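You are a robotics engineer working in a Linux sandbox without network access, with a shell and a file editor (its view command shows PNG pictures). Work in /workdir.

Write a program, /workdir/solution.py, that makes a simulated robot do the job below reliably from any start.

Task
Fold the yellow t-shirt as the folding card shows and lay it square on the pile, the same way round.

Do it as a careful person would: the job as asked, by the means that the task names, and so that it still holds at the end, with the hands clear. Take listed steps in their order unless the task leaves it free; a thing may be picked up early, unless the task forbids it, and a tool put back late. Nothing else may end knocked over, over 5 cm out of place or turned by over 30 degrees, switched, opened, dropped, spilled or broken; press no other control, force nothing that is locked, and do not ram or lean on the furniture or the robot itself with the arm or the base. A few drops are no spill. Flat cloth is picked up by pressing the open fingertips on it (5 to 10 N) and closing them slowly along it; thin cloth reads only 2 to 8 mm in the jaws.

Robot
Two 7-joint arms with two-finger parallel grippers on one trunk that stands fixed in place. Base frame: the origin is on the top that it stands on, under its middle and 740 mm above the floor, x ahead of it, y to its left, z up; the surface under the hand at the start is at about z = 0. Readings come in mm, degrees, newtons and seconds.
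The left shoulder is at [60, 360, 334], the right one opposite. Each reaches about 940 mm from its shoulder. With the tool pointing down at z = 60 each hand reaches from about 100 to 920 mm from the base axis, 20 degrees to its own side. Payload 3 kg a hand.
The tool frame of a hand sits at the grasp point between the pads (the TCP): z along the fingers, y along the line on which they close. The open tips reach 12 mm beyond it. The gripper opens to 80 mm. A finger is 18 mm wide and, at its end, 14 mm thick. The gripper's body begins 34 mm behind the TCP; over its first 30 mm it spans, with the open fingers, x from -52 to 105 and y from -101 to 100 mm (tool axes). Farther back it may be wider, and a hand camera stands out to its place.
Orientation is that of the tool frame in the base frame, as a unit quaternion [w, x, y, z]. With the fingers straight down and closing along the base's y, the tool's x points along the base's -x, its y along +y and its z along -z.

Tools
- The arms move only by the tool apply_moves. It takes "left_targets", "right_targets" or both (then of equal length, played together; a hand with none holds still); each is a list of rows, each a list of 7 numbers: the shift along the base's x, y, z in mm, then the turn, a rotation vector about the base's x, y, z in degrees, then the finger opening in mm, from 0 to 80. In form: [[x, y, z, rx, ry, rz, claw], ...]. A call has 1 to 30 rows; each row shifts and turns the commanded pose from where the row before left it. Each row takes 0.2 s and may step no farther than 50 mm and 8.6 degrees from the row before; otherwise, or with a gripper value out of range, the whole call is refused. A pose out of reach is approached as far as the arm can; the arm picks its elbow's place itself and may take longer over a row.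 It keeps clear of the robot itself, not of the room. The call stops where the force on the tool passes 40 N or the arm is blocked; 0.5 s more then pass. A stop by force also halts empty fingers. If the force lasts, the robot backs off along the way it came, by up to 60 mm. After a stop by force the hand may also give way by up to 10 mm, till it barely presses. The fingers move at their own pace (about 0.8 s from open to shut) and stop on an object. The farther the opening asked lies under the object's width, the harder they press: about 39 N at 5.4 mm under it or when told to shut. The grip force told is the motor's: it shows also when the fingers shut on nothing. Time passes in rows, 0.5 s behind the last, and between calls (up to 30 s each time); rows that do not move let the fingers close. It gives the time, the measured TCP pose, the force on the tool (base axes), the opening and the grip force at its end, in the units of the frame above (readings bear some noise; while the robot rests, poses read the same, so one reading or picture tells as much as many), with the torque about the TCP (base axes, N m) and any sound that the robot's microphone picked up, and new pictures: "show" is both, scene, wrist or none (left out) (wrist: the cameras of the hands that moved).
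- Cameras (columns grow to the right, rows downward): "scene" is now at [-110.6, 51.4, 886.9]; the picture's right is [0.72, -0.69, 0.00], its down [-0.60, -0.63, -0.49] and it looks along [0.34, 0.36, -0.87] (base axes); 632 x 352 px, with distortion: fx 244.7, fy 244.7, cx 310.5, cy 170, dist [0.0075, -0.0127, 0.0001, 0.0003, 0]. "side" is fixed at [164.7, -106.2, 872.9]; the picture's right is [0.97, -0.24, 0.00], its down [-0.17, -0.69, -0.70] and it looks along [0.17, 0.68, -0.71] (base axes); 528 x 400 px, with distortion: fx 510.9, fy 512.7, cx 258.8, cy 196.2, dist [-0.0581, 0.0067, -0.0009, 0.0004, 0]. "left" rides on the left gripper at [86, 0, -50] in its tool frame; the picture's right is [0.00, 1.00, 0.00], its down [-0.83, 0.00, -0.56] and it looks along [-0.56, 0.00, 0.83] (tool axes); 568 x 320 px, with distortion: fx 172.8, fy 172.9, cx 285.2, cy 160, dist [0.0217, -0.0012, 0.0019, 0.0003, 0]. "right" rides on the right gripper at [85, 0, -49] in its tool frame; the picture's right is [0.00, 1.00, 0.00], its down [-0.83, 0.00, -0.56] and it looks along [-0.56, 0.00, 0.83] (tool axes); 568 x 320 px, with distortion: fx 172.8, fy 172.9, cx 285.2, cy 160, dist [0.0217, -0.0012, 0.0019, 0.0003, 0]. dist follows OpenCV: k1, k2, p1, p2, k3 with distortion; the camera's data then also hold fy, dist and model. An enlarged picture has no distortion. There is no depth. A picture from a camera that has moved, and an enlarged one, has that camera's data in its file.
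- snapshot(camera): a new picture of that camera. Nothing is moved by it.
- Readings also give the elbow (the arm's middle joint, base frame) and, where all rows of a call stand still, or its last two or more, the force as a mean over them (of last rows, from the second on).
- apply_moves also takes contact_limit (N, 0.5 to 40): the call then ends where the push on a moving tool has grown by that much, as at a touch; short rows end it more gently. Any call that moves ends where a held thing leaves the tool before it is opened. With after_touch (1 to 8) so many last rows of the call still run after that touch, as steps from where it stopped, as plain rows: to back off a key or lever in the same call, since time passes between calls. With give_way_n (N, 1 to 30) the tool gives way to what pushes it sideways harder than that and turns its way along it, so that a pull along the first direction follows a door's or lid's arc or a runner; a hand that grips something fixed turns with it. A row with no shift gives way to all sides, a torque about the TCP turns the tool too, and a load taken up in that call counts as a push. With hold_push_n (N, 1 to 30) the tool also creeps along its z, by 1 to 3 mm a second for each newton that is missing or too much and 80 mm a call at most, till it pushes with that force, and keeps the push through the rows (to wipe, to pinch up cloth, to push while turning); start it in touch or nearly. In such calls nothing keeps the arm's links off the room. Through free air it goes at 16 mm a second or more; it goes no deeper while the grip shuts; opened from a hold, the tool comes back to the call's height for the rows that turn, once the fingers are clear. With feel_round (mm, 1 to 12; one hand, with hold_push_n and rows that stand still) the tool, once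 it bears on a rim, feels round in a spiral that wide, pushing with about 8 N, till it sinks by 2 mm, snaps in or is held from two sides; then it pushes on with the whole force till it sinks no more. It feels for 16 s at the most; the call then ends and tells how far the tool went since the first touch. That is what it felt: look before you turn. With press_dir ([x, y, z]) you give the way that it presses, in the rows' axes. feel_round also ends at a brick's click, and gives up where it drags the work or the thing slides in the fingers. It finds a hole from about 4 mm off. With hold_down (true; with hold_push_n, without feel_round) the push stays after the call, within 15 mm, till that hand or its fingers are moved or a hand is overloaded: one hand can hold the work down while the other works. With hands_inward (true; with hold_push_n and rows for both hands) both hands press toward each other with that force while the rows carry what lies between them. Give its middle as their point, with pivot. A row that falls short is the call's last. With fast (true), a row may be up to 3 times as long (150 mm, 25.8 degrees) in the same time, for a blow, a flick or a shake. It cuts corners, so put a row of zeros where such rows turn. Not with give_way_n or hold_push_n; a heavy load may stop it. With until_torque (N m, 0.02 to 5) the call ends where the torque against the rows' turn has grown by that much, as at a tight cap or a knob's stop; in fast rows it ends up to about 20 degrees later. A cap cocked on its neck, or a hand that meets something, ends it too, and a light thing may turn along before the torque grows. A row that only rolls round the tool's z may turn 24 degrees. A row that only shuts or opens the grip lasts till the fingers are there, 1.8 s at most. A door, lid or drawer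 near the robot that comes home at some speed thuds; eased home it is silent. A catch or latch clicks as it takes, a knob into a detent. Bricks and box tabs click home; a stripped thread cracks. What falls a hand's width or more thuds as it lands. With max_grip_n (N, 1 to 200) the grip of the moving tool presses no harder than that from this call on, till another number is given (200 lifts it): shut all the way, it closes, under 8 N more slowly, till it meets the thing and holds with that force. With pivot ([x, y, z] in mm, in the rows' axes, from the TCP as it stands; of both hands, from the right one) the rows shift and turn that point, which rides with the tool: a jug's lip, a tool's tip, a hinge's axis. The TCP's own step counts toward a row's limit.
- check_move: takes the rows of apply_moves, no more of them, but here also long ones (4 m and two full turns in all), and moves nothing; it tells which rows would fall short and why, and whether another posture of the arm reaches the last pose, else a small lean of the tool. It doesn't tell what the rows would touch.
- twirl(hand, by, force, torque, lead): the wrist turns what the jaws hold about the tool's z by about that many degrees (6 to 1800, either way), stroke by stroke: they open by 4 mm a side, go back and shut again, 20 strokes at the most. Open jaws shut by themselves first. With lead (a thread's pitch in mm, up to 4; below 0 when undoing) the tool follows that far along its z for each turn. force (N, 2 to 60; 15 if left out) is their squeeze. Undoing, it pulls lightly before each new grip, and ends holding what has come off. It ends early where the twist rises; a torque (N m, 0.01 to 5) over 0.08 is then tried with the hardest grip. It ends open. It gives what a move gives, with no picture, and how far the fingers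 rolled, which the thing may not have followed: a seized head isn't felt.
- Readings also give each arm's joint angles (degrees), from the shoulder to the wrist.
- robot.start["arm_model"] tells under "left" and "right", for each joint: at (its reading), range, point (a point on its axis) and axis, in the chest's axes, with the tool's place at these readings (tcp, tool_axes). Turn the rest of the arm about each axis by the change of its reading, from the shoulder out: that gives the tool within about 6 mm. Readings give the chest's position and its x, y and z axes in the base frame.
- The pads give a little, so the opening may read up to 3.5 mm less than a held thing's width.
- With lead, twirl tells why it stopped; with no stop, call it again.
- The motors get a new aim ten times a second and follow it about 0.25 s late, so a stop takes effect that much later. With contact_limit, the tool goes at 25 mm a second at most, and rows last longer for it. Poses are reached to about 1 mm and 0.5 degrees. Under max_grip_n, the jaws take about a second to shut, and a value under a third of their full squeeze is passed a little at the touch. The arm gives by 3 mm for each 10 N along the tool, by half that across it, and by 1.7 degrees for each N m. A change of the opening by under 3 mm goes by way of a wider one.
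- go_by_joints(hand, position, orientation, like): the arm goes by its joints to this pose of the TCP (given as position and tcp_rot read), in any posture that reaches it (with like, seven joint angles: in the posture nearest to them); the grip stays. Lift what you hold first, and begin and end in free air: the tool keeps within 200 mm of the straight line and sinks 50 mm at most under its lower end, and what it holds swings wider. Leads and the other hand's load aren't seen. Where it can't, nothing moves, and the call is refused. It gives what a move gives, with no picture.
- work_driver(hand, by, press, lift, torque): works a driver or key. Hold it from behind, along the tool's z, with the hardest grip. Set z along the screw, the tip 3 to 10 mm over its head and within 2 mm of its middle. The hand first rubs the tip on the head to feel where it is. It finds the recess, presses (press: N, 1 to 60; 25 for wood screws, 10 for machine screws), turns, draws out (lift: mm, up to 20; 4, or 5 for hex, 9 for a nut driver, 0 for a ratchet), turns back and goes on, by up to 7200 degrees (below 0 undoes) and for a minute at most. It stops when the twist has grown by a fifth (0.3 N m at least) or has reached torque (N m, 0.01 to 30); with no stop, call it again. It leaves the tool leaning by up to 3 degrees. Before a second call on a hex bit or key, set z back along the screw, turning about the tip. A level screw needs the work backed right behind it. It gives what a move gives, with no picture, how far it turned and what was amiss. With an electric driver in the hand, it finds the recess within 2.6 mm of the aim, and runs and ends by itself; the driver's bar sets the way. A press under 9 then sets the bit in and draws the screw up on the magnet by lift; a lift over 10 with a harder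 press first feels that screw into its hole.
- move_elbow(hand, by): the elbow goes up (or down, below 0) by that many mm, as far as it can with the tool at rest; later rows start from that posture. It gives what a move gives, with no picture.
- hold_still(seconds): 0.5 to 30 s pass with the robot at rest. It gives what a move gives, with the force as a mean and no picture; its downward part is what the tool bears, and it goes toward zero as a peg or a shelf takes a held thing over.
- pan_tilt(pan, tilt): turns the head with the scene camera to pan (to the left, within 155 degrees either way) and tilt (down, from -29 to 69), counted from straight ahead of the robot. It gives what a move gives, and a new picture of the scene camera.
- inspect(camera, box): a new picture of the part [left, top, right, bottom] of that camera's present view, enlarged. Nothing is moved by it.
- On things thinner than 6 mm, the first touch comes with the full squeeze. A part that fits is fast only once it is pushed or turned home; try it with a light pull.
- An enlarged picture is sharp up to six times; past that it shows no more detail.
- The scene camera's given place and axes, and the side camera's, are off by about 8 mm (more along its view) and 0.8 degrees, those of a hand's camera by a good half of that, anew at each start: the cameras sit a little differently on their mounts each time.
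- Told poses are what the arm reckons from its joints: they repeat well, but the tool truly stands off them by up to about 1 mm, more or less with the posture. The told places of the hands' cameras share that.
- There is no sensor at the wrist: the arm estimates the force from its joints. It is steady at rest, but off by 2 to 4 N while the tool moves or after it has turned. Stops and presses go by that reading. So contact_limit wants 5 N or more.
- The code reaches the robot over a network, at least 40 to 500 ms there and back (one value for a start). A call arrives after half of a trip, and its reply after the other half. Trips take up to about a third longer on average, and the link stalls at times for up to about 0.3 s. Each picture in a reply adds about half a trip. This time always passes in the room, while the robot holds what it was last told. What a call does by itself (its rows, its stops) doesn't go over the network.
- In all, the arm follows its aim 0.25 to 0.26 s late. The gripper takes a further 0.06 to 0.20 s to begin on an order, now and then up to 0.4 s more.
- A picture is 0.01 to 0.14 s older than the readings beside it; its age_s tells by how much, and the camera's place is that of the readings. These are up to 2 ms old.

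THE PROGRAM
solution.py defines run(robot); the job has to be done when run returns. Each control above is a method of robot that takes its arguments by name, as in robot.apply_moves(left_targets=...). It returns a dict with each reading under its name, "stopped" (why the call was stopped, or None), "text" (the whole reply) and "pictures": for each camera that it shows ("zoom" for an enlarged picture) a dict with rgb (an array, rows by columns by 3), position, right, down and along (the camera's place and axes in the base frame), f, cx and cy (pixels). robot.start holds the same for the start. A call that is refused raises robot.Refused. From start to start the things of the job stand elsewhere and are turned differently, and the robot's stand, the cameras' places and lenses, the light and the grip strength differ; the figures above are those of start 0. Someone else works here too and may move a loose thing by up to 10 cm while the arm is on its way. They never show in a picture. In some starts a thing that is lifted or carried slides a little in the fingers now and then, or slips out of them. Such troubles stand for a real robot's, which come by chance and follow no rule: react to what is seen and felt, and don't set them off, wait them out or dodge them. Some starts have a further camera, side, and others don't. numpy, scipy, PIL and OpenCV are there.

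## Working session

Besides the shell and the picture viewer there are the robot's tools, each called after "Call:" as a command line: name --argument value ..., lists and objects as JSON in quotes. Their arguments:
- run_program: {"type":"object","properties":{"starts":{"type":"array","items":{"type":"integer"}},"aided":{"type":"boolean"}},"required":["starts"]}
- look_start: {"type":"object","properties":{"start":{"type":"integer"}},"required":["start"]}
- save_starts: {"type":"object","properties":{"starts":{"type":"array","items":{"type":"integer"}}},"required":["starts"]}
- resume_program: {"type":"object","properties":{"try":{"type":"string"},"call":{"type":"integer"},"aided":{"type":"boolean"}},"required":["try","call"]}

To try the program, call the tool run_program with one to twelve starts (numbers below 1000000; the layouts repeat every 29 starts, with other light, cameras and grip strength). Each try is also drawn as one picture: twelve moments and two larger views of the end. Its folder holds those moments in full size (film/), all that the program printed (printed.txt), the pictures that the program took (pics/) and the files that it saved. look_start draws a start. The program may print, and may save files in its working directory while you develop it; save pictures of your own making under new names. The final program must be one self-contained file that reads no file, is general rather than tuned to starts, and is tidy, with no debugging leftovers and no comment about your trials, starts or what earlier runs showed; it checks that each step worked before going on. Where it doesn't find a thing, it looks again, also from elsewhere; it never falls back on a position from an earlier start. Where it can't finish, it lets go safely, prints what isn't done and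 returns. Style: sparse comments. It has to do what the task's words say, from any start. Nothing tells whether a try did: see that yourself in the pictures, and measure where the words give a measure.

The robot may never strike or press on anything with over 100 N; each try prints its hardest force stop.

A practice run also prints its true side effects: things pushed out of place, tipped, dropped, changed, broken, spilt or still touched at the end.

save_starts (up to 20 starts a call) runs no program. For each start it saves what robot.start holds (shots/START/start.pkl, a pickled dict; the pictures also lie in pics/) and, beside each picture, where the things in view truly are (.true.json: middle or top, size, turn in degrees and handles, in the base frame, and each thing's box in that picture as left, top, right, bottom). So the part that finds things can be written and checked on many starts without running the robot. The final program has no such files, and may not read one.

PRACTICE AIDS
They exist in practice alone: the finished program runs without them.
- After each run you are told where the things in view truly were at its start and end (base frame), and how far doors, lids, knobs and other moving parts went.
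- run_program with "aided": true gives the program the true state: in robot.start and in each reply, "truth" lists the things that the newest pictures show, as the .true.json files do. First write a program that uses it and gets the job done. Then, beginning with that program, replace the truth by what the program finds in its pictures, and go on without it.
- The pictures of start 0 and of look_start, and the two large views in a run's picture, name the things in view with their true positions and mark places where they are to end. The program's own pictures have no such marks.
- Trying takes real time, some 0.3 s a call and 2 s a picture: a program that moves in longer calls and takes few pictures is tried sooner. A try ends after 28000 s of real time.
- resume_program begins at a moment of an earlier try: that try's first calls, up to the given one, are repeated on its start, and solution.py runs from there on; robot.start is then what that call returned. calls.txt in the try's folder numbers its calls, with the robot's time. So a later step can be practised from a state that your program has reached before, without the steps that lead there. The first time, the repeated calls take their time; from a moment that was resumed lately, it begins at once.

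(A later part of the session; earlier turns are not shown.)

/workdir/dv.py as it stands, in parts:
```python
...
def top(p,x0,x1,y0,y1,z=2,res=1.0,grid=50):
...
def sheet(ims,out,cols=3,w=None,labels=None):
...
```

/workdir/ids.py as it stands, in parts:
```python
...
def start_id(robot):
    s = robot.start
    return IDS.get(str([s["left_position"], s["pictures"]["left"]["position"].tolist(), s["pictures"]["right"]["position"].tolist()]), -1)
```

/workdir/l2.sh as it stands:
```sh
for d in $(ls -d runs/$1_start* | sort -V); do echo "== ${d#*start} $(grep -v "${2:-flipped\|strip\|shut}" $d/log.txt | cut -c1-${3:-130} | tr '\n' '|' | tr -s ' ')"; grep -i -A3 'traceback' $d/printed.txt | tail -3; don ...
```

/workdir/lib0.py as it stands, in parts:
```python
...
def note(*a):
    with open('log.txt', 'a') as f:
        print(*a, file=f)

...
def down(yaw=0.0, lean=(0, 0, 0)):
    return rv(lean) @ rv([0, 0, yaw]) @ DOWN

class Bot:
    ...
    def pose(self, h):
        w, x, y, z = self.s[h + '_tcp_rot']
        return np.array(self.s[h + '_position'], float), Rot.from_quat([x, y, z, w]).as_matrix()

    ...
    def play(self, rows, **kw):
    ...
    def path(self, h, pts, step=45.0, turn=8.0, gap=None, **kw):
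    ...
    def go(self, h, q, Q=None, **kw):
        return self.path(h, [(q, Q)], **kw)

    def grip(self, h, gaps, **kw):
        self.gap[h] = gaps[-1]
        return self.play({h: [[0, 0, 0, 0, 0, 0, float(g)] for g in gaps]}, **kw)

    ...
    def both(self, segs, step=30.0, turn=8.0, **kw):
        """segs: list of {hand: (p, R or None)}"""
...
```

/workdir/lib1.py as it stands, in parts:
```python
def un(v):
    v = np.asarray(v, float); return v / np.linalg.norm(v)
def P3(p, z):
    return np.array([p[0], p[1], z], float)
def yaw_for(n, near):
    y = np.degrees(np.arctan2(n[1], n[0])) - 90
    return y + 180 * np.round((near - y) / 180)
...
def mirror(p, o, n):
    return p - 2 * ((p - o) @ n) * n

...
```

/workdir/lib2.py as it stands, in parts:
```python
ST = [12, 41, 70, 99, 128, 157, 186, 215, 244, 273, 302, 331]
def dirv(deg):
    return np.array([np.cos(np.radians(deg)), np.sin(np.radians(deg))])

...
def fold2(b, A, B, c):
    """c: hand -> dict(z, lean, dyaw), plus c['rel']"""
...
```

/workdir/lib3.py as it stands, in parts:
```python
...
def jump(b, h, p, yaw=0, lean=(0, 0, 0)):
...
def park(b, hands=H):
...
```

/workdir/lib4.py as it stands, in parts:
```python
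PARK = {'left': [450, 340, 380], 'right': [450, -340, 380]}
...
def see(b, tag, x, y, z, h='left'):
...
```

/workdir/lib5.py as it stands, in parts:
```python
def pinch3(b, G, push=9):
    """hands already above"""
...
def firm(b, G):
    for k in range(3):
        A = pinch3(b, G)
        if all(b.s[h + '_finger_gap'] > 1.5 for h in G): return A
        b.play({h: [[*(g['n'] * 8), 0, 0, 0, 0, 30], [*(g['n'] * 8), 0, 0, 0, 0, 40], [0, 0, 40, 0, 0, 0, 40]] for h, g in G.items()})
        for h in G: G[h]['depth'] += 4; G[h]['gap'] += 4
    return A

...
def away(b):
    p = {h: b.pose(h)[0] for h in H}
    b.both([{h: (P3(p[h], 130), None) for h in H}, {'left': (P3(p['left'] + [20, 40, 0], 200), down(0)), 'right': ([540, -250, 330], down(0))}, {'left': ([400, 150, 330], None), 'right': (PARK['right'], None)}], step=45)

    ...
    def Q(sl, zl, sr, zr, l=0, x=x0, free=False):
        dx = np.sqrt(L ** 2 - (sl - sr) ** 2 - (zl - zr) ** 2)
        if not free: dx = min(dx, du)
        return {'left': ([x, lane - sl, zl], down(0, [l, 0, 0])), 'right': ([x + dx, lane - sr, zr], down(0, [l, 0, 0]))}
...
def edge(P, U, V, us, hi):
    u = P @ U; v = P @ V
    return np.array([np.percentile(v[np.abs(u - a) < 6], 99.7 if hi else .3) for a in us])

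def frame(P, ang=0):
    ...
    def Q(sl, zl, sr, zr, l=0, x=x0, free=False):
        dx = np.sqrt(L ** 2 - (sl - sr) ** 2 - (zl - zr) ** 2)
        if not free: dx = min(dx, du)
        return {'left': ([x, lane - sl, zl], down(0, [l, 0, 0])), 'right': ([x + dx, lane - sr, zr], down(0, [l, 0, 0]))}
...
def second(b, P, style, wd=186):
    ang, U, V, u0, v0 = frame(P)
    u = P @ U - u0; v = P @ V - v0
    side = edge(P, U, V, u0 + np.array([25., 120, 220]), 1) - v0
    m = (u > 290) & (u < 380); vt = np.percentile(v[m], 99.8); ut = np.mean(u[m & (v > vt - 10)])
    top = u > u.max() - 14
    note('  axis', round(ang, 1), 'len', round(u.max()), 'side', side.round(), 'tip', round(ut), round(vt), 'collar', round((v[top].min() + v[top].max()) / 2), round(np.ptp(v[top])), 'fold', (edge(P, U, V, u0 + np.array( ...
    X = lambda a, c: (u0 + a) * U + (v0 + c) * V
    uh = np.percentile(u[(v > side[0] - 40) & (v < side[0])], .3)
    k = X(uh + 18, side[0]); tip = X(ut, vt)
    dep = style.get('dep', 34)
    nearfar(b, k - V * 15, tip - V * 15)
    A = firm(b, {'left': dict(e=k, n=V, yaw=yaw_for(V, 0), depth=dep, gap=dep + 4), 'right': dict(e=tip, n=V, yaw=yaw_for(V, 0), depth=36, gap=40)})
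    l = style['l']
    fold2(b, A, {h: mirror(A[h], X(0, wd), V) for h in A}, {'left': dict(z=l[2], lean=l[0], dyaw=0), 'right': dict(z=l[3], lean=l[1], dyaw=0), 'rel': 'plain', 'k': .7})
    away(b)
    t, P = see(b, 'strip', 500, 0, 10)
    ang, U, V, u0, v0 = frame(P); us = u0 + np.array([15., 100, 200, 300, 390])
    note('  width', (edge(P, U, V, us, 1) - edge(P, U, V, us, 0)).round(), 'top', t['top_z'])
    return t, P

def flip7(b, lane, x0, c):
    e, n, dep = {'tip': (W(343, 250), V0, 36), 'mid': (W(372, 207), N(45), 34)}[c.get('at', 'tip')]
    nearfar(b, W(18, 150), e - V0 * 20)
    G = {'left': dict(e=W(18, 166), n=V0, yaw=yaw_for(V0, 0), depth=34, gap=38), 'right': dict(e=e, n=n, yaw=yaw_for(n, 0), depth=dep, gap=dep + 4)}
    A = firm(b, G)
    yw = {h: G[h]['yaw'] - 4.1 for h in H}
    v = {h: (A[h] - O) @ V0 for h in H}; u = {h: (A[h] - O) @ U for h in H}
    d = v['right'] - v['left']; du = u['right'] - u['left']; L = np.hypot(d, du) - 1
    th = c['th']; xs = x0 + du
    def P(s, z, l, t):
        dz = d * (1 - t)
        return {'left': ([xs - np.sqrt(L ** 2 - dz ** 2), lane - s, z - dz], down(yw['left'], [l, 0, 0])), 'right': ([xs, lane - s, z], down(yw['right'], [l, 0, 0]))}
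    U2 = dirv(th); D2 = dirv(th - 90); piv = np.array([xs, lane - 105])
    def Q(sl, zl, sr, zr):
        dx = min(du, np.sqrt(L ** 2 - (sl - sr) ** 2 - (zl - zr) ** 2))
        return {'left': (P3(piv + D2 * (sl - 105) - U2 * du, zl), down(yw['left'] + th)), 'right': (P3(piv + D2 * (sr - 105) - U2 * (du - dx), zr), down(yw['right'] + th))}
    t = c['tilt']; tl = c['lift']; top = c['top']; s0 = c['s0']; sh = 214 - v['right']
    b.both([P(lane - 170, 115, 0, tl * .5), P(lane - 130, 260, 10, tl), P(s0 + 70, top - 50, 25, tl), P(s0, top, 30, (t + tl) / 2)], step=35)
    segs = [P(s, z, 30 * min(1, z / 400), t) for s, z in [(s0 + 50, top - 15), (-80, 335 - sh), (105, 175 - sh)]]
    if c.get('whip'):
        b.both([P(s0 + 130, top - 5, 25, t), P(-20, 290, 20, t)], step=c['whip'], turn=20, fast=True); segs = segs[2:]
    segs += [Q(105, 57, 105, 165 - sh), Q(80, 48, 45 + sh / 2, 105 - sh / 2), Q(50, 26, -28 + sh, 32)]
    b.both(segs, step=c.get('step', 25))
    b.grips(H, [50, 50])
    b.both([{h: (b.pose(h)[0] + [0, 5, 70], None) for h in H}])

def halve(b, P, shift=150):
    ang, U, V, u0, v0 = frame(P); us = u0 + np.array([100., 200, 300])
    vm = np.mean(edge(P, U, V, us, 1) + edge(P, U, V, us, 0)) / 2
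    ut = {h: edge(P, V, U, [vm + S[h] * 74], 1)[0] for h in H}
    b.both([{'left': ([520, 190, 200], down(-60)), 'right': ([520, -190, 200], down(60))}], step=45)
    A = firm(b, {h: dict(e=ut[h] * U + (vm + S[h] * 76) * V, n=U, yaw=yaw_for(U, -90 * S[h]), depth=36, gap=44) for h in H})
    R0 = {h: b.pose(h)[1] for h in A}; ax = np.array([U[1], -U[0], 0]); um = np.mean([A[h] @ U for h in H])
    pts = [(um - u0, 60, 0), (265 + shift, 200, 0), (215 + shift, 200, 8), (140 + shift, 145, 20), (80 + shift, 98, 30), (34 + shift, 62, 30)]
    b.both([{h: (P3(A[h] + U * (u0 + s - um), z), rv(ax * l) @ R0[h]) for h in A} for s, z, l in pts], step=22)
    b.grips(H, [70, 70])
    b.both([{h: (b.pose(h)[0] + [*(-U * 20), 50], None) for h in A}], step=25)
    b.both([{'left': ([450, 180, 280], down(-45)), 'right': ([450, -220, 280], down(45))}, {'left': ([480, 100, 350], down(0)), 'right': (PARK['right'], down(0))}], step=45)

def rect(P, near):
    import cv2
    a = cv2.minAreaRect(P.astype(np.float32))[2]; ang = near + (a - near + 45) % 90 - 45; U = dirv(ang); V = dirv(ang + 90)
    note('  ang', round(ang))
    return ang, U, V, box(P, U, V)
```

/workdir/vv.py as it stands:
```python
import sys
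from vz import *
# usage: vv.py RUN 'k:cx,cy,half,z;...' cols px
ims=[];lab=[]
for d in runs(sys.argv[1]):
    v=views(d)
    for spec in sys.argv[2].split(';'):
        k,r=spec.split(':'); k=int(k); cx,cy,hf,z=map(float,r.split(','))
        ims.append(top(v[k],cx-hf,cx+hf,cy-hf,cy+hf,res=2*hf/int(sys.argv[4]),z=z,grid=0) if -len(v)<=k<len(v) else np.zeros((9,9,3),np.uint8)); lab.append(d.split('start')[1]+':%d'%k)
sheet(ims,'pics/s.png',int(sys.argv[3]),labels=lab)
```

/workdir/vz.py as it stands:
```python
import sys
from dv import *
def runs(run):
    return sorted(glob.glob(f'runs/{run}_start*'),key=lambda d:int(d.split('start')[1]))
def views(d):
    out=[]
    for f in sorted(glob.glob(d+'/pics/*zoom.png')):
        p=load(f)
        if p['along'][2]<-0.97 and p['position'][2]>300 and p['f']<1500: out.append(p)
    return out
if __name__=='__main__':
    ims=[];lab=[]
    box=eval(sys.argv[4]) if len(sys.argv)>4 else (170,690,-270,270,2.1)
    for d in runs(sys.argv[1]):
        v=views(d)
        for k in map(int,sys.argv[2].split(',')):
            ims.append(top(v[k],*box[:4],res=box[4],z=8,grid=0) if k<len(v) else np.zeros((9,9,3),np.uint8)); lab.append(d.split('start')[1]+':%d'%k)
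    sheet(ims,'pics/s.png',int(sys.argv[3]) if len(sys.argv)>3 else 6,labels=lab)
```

```bash
cd /workdir; ./l2.sh 023 'flipped\|strip\|shut\|halved\|spun\|placed\|nudged' 100; python vv.py 023 '0:420,20,250,4;1:420,0,250,10;2:480,0,170,20' 9 215
```

```text
== 12 0.5 0.5 430| axis 8.8 len 432 side [262. 262. 258.] tip 319 314 collar 104 141 fold [-3. 1. -5.]| width [178. 177. 177. 174. 179.] top 38.0|top 44.0| ang 8| box 208 175 [426. -36.]|top 54.0| ang 3| box 210 174 [403. 95.]| !! 117.0 ["left hand out of reach, approached as far as the arm can: row 16 (row 16: the arm woul| !! 117.8 ["left hand out of reach, approached as far as the arm can: row 1 (row 1: the arm would |top 116.0| ang -9| box 193 128 [318. 325.]| !! 126.1 ["left hand out of reach, approached as far as the arm can: row 7 (row 7: the arm would | !! 128.2 ["left hand out of reach, approached as far as the arm can: row 8 (row 8: the arm would | pressed: t=128.2 wall=569 p=[319.7, 326.2, 160.0] F=[1.0, -1.0, 0.2] gap=80.0 g=0.2 stop=None| ang -8| box 193 128 [318. 325.]|top 116.0|
== 41 0.8 0.5 430| axis 9.2 len 431 side [245. 259. 261.] tip 309 320 collar 102 144 fold [-2. 1. -5.]| width [178. 178. 176. 177. 180.] top 38.0|top 54.0| ang 9| box 208 187 [432. -37.]|top 52.0| ang 4| box 210 183 [395. 128.]|top 105.0| ang -16| box 203 209 [343. 423.]| pressed: t=137.2 wall=593 p=[343.3, 422.5, 79.1] F=[1.4, 0.2, 3.2] gap=79.4 g=0.0 stop=None| ang -16| box 202 207 [344. 422.]|top 104.0|
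== 70 1 0.5 430| axis 9.7 len 444 side [252. 266. 267.] tip 303 335 collar 105 149 fold [-0. 0. -4.]| width [189. 181. 180. 177. 183.] top 38.0|top 55.0| ang 6| box 213 184 [415. -40.]|top 60.0| ang -11| box 221 200 [393. 124.]|top 101.0| ang -2| box 205 222 [325. 404.]| pressed: t=147.9 wall=593 p=[325.1, 403.7, 67.0] F=[0.3, 0.0, 6.2] gap=80.0 g=0.1 stop=None| ang -3| box 197 218 [330. 403.]|top 96.0|
== 99 0.8 0.7 430| axis 12.0 len 440 side [244. 268. 269.] tip 312 331 collar 108 141 fold [ 1. 1. -4.]| width [173. 178. 176. 174. 178.] top 35.0|top 53.0| ang 7| box 211 180 [420. -52.]| pressed: t=92.6 wall=300 p=[419.3, -52.6, 32.7] F=[-3.2, 0.3, 1.0] gap=79.8 g=0.0 stop=None|top 46.0| ang -28| box 215 183 [415. -56.]|top 103.0| ang -13| box 207 203 [339. 425.]| pressed: t=133.7 wall=524 p=[339.6, 425.2, 79.4] F=[-1.9, 2.0, 0.6] gap=79.5 g=0.0 stop=None| ang -13| box 208 202 [340. 426.]|top 103.0|
== 128 0.8 0.5 460| axis 9.1 len 435 side [239. 260. 261.] tip 309 351 collar 103 141 fold [-1. 1. -6.]| width [186. 187. 182. 184. 189.] top 36.0|top 49.0| ang 9| box 220 189 [435. -32.]|top 47.0| ang 0| box 218 190 [415. 99.]|top 91.0| ang -5| box 209 216 [341. 421.]| pressed: t=157.3 wall=639 p=[341.0, 421.0, 70.0] F=[-1.1, -0.1, 1.2] gap=80.0 g=0.0 stop=None| !! 158.4 ['left hand out of reach, approached as far as the arm can: row 1 (row 1: joint 4 at its| ang -5| box 208 217 [341. 422.]|top 88.0|
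== 157 1 0.5 460| axis 9.3 len 433 side [248. 263. 252.] tip 312 348 collar 100 143 fold [-2. 1. -5.]| width [188. 185. 181. 182. 187.] top 34.0|top 44.0| ang 11| box 221 196 [433. -24.]|top 51.0| ang 35| box 212 279 [398. 104.]|top 89.0| ang 3| box 196 253 [352. 383.]| pressed: t=132.2 wall=572 p=[351.9, 383.6, 59.1] F=[-1.1, -0.8, 8.8] gap=79.7 g=0.9 stop=None| ang 3| box 198 254 [356. 385.]|top 86.0|
== 186 0.8 0.5 480| axis 8.7 len 433 side [247. 257. 245.] tip 311 342 collar 100 134 fold [-4. 0. -6.]| width [182. 180. 180. 176. 181.] top 34.0|top 48.0| ang 8| box 209 191 [430. -33.]|top 55.0| ang 7| box 209 193 [409. 122.]|top 107.0| ang -12| box 204 200 [346. 418.]| pressed: t=138.2 wall=608 p=[346.3, 418.1, 80.4] F=[-0.7, 0.3, 0.9] gap=79.7 g=0.1 stop=None| ang -11| box 203 205 [346. 419.]|top 103.0|
== 215 0.8 0.5 430 100| axis 10.1 len 431 side [245. 247. 245.] tip 305 315 collar 130 44 fold [ 2. -0. 8.]| width [183. 187. 186. 180. 171.] top 41.0|top 46.0| ang 11| box 200 209 [425. -35.]| pressed: t=90.7 wall=322 p=[424.7, -35.6, 22.0] F=[-1.7, -3.8, 1.9] gap=79.8 g=0.1 stop=None|top 44.0| ang 6| box 201 209 [411. -33.]|top 88.0| ang -12| box 198 213 [336. 421.]| pressed: t=129.0 wall=538 p=[336.2, 420.9, 74.2] F=[-1.0, -0.6, 0.4] gap=80.0 g=0.0 stop=None| ang -12| box 198 212 [337. 421.]|top 85.0|
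== 244 0.8 0.5 460 140| axis 8.0 len 442 side [244. 251. 250.] tip 326 338 collar 135 46 fold [-0. 2. 1.]| width [181. 187. 184. 183. 182.] top 45.0|top 45.0| ang 5| box 208 200 [423. -46.]|top 88.0| ang 19| box 197 251 [394. 92.]|top 105.0| ang 14| box 185 244 [365. 383.]| pressed: t=138.4 wall=604 p=[364.2, 382.0, 69.3] F=[0.3, -1.6, 3.9] gap=79.8 g=0.0 stop=None| ang 14| box 187 241 [366. 383.]|top 97.0|
== 273 0.5 0.3 400 mid| axis 4.8 len 447 side [270. 265. 256.] tip 319 313 collar 90 139 fold [-0. -0. -0.]| width [174. 180. 179. 178. 179.] top 38.0|top 43.0| ang 4| box 227 177 [446. -35.]|top 45.0| ang 4| box 220 177 [440. 149.]|top 102.0| ang -4| box 214 179 [352. 440.]| pressed: t=143.0 wall=586 p=[351.7, 440.5, 71.8] F=[0.2, 0.7, 0.7] gap=79.8 g=0.0 stop=None| ang -4| box 214 184 [355. 442.]|top 86.0|
== 302 0.8 0.5 425 mid| axis 6.5 len 451 side [272. 268. 259.] tip 331 339 collar 92 133 fold [ 0. -1. 7.]| width [178. 181. 183. 180. 170.] top 43.0| !! 73.2 ['stopped in row 4 (right hand): the held thing left the tool; the commanded pose is now |top 39.0| ang 7| box 394 180 [445. -45.]|top 58.0| ang 43| box 247 225 [474. 99.]| !! 126.6 ["left hand out of reach, approached as far as the arm can: row 15 (row 15: the arm woul| !! 127.7 ["left hand out of reach, approached as far as the arm can: row 1 (row 1: the arm would |top 86.0| ang 15| box 162 185 [322. 276.]| pressed: t=141.8 wall=500 p=[322.7, 276.6, 69.6] F=[0.7, 1.5, 2.6] gap=80.1 g=0.2 stop=None| ang 15| box 162 185 [323. 276.]|top 79.0|
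== 331 0.8 0.5 445 45| axis 10.1 len 441 side [253. 270. 270.] tip 311 340 collar 106 137 fold [-3. 0. -5.]| width [183. 180. 179. 179. 184.] top 36.0|top 46.0| ang 9| box 217 184 [427. -31.]| pressed: t=98.1 wall=327 p=[427.4, -31.9, 23.5] F=[-0.6, 1.9, 5.9] gap=79.9 g=0.0 stop=None|top 43.0| ang 5| box 221 183 [427. -29.]|top 85.0| ang -9| box 213 205 [346. 438.]| pressed: t=140.2 wall=565 p=[345.9, 438.7, 62.9] F=[-1.7, 0.4, 11.1] gap=79.9 g=0.5 stop=None| ang -7| box 211 207 [352. 439.]|top 83.0|
```

View /workdir/pics/s.png

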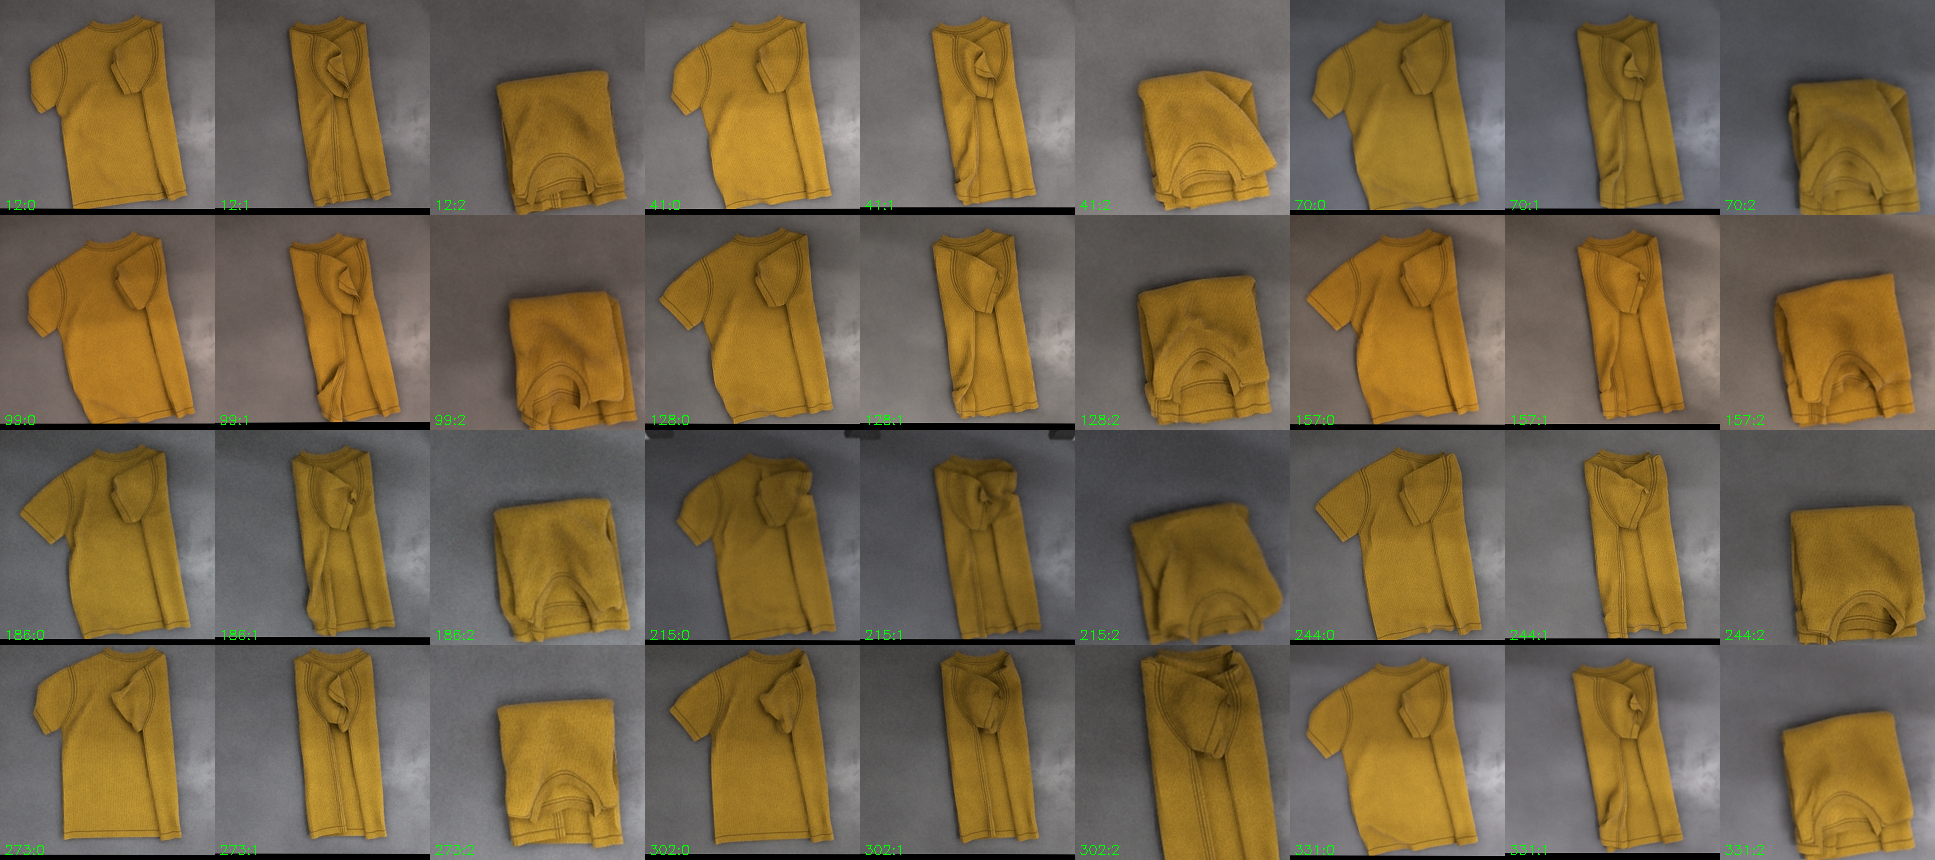

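```bash
cd /workdir; python - <<'EOF'
from vz import *
ims=[];lab=[]
for d in runs('023'):
    v=views(d)
    for k,(cx,cy,hf,z) in [(3,(430,60,200,20)),(-2,(340,410,160,55)),(-1,(340,410,160,55))]:
        ims.append(top(v[k],cx-hf,cx+hf,cy-hf,cy+hf,res=2*hf/210,z=z,grid=0)); lab.append(d.split('start')[1]+':%d'%k)
sheet(ims,'pics/s.png',9,labels=lab)
EOF
grep -h shut runs/023_start{12,41,70,128,157,186,244,273,302}/log.txt | tr -d '\n' | sed 's/  shut/ /g' | cut -c1-1800
```

```text
  [14.4, 14.4] [5.2, 3.0]  [14.4, 15.0] [2.5, 3.5]  [16.2, 16.5] [3.8, 5.5]  [18.6] [8.2]  [20.8] [8.0]  [14.6, 14.2] [5.1, 3.5]  [14.3, 14.6] [3.5, 3.8]  [15.7, 15.9] [4.8, 2.6]  [18.4] [9.6]  [27.5] [9.0]  [14.2, 14.2] [3.7, 3.4]  [14.4, 15.5] [2.6, 5.5]  [16.4, 16.2] [4.1, 6.7]  [28.0] [8.2]  [27.2] [8.4]  [14.6, 14.9] [4.9, 3.4]  [14.2, 14.8] [3.4, 3.2]  [16.8, 16.7] [4.4, 4.9]  [21.0] [8.4]  [22.5] [8.9]  [14.4, 14.1] [3.8, 4.3]  [14.7, 14.1] [2.9, 3.4]  [16.8, 15.9] [5.0, 8.9]  [28.1] [7.9]  [23.2] [8.4]  [14.5, 14.3] [4.8, 3.2]  [14.5, 14.4] [2.9, 3.8]  [15.7, 17.0] [6.1, 4.2]  [17.4] [11.8]  [24.0] [9.9]  [14.5, 14.1] [5.2, 3.4]  [14.6, 14.1] [2.3, 2.6]  [16.4, 15.9] [3.9, 4.9]  [28.1] [4.7]  [28.2] [5.7]  [14.6, 14.5] [5.5, 4.2]  [14.8, 15.0] [3.6, 4.2]  [16.9, 15.9] [3.1, 4.2]  [18.7] [9.1]  [24.2] [8.6]  [14.7, 14.6] [5.3, 3.3]  [14.1, 14.7] [3.5, 4.4]  [15.8, 16.2] [6.8, 6.8]  [21.4] [3.7]  [30.7] [8.8]
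```

View /workdir/pics/s.png

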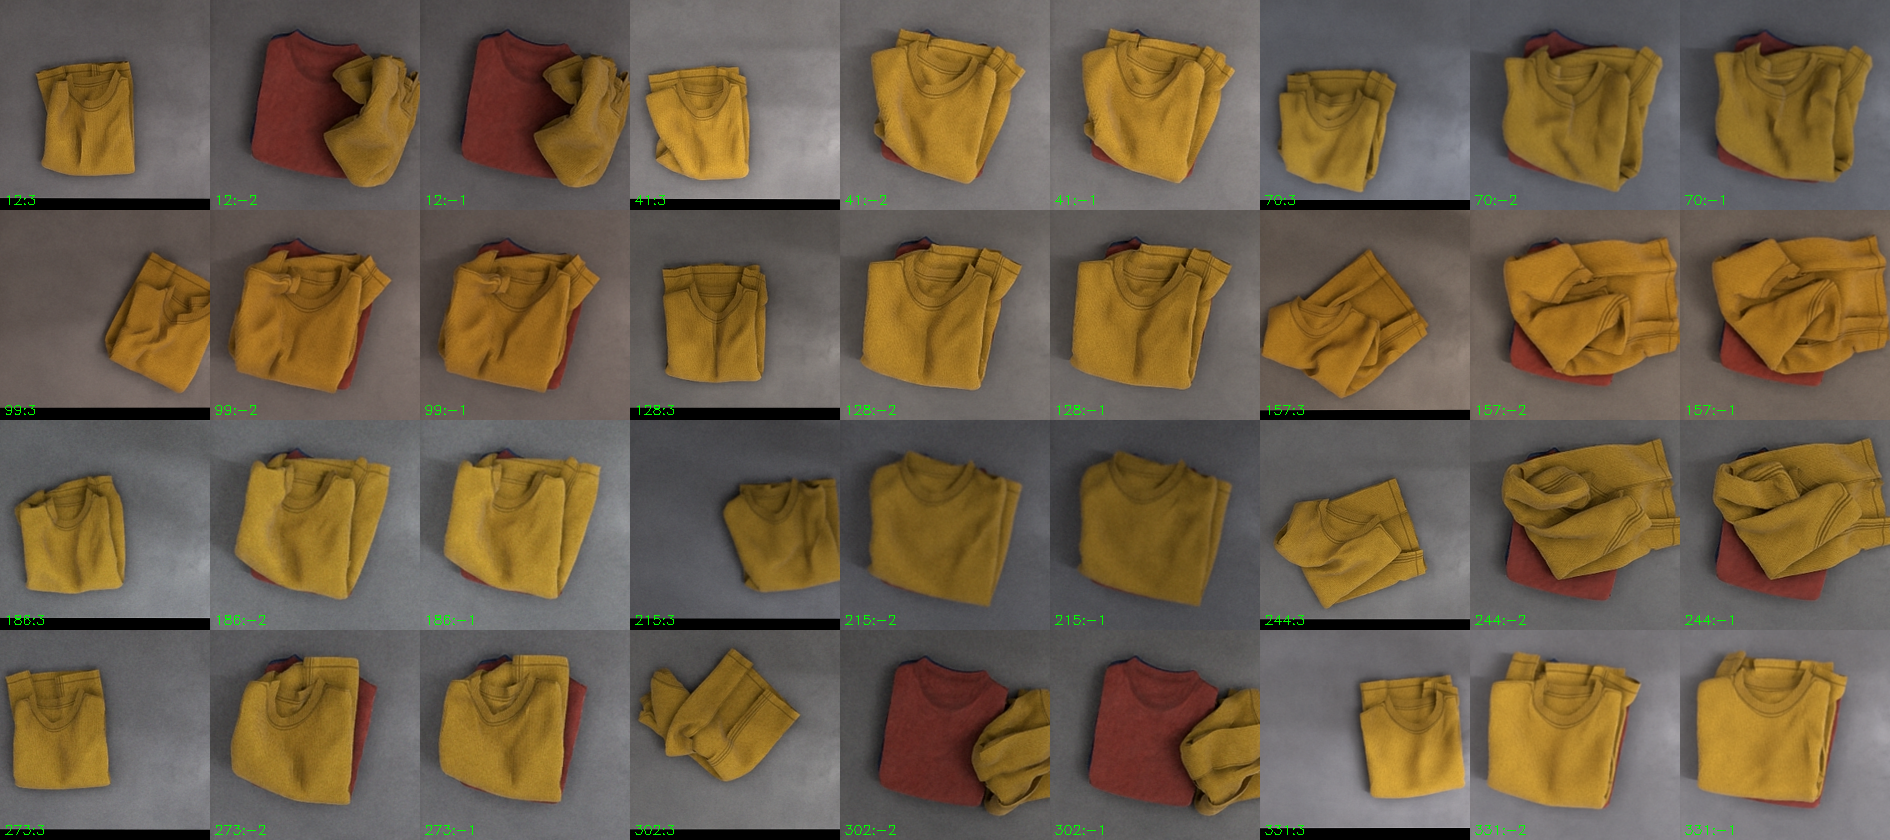

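```bash
cd /workdir; python - <<'EOF'
s=open('lib5.py').read()
s=s.replace("Q(80, 48, 45 + sh / 2, 105 - sh / 2), Q(50, 26, -28 + sh, 32)]","Q(70, 50, 45 + sh / 2, 105 - sh / 2), Q(24, 26, -26 + sh, 32)]")
s=s.replace("{h: mirror(A[h], X(0, wd), V) for h in A}","{h: mirror(A[h], X(0, wd - 8 * (h == 'left')), V) for h in A}")
s=s.replace("def halve(b, P, shift=150):","def halve(b, P, shift=150, end=0):").replace("(80 + shift, 98, 30), (34 + shift, 62, 30)]","(60 + shift, 95, 30), (end + shift, 62, 30)]")
s+='''
def hemfold(b, P, reach, lean):
    ang, U, V, u0, v0 = frame(P); us = u0 + np.array([20., 60])
    hi, lo = edge(P, U, V, us, 1).mean(), edge(P, U, V, us, 0).mean(); vm = (hi + lo) / 2
    us = u0 + np.array([330., 380]); vc = np.mean(edge(P, U, V, us, 1) + edge(P, U, V, us, 0)) / 2
    ut = {h: edge(P, V, U, [vm + S[h] * 74], 0)[0] for h in H}
    un_ = edge(P, V, U, [vc], 1)[0]
    b.both([{'left': ([330, 150, 200], down(-70)), 'right': ([330, -190, 200], down(70))}], step=45)
    A = firm(b, {h: dict(e=ut[h] * U + (vm + S[h] * 75) * V, n=-U, yaw=yaw_for(U, -90 * S[h]), depth=32, gap=38) for h in H})
    cc = {h: dict(z=55, lean=lean, dyaw=0) for h in A}; cc['rel'] = 'plain'
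    fold2(b, A, {h: (un_ + reach) * U + (vc + S[h] * 75) * V for h in A}, cc)
    b.both([{'left': ([520, 180, 280], down(-45)), 'right': ([520, -220, 280], down(45))}, {'left': ([480, 100, 350], down(0)), 'right': (PARK['right'], down(0))}], step=45)
    return ang

def thick(b, e, n, yaw, depth, lean=4, out=8):
    jump(b, 'left', P3(e, 200), yaw)
    return pinch3(b, {'left': dict(e=e, n=n, yaw=yaw, depth=depth, gap=depth + out, lean=lean, z=22)}, push=13)['left']

def twist(b, m, y0, y1, to=None):
    jump(b, 'left', P3(m, 200), y0)
    b.go('left', P3(m, 24))
    b.grip('left', [80] * 4, hold_push_n=9)
    d = (to - m) / 24 if to is not None else (0, 0)
    b.play({'left': [[float(d[0]), float(d[1]), 0, 0, 0, (y1 - y0) / 24, 80]] * 24}, hold_push_n=9)
    b.go('left', b.pose('left')[0] + [0, 0, 80])
'''
open('lib5.py','w').write(s)
EOF
cat > e18.py <<'EOF'

def run(robot):
    b = Bot(robot)
    i = ST.index(start_id(robot)); lane = -30
    c = dict(lift=[.6, .8][i % 2], tilt=[.35, .5][i // 2 % 2], top=[435, 450, 425][i // 4], at='mid')
    note(*c.values()); c['th'] = 13 * c['tilt']; c['s0'] = -270
    park(b)
    flip7(b, lane, 235, c)
    away(b)
    t, P = see(b, 'flipped', 500, 0, 3)
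    t, P = second(b, P, dict(l=(30, 40, 45, 55), dep=32), 191)
    pc = np.array([342., 416]); D = dirv(78); F = dirv(-12)
    if i < 7:
        ang = hemfold(b, P, [-30, -40][i % 2], 25)
        t, P = see(b, 'halved', 600, 0, 20); note('top', t['top_z'])
        ang, U, V, (u0, u1, v0, v1) = rect(P, ang); vm = (v0 + v1) / 2
        ue = edge(P, V, U, [vm], 1)[0]; ax = np.array([-F[1], F[0], 0])
        if i < 5:
            dep = [45, 60, 70, 60, 45][i]; yaw = ang - 90
            A = thick(b, ue * U + vm * V, U, yaw, dep, lean=[4, 4, 4, 0, 0][i])
        else:
            dep = 25; yaw = ang - 180
            jump(b, 'left', P3(ue * U + vm * V, 200), yaw)
            A = pinch3(b, {'left': dict(e=(ue - [25, 40][i - 5]) * U + vm * V, n=V, yaw=yaw, depth=39, gap=78, z=22, slide=0)}, push=13)['left']
        ln = A @ U - u0; note('len', round(ln))
        b.path('left', [(P3(A - U * 25, 80), down(yaw)), (P3(A - U * (ln - 40), ln), None), (P3(A - U * (ln - 30), ln + 50), None)], step=25)
        b.r.snapshot(camera='right')
        y2 = yaw + 180 - ang - 12; near = pc - F * 100
        b.path('left', [(P3([420, 200], ln + 90), down(yaw + 90)), (P3(pc + F * 20, ln + 90), down(y2, -ax * 10)), (P3(near, ln + 75), down(y2, ax * 20))], step=25)
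        b.r.snapshot(camera='scene'); b.r.snapshot(camera='left')
        b.path('left', [(P3(near, ln + 45), None), (P3(near + F * (ln - 14) * .5, 54 + ln * .6), down(y2, ax * 10)), (P3(near + F * (ln - 14), 72), down(y2))], step=18)
        b.r.inspect(camera='left', box=[100, 0, 468, 320])
        b.grip('left', [80, 80])
    else:
        halve(b, P, 150, [0, -10][i % 2])
        t, P = see(b, 'halved', 560, 0, 20); note('top', t['top_z'])
        ang, U, V, (u0, u1, v0, v1) = rect(P, 0); m = (u0 + u1) / 2 * U + (v0 + v1) / 2 * V
        kind = ['side', 'side', 'corner', 'corner', 'crease'][i - 7]
        a1 = {'side': -12, 'corner': -12, 'crease': -80}[kind]
        twist(b, m, ang - 180, a1, np.array([{'side': 330, 'corner': 430, 'crease': 480}[kind], 120.]))
        t, P = see(b, 'spun', 520, 100, 20); note('top', t['top_z'])
        ang, U, V, (u0, u1, v0, v1) = rect(P, a1); um = (u0 + u1) / 2; vm = (v0 + v1) / 2
        if kind == 'side':
            A = thick(b, (um + 12) * U + v1 * V, V, ang, [40, 50][i - 7], lean=[4, 10][i - 7]); end = pc + D * 68 + F * 12; L = [110, 175][i - 7]
            pts = [(P3(A + V * 10, 70), None), (P3(pc - D * 100 + F * 12, L), down(-12)), (P3(pc - D * 50 + F * 12, L + 10), None), (P3(end - D * 35, 110), None), (P3(end, 70), None)]
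        elif kind == 'corner':
            n = un(V * 189 - U * 222); k = P[np.argmax(P @ n)]; N2 = un(D * 189 - F * 222)
            A = thick(b, k, n, ang + 50, [50, 65][i - 9]); end = pc + N2 * 105
            pts = [(P3(A + n * 10, 70), None), (P3(pc - N2 * 130, 130), down(38)), (P3(pc - N2 * 30, 150), None), (P3(end - N2 * 40, 110), None), (P3(end, 72), None)]
        else:
            A = thick(b, u0 * U + vm * V, -U, ang + 90, 50); end = pc - F * 85; ax = np.array([-F[1], F[0], 0])
            pts = [(P3(A - U * 10, 80), None), (P3(pc + F * 110 - D * 90, 170), down(25)), (P3(pc + F * 95 - D * 20, 190), down(60)), (P3(pc + F * 50, 190), down(78)), (P3(end + F * 45, 130), down(78, ax * 10)), (P3(end, 85), down(78, ax * 20))]
        b.path('left', pts, step=18)
        b.r.inspect(camera='left', box=[100, 0, 468, 320])
        b.grip('left', [80, 80])
    b.go('left', b.pose('left')[0] + [15, 0, 70])
    t, P = see(b, 'placed', 440, 400, 60); note('top', t['top_z'])
    rect(P, -12)
EOF
cat lib0.py ids.py lib1.py lib2.py lib3.py lib4.py lib5.py e18.py > solution.py; python -c "import ast;ast.parse(open('solution.py').read())"
```

```text
(no output)
```

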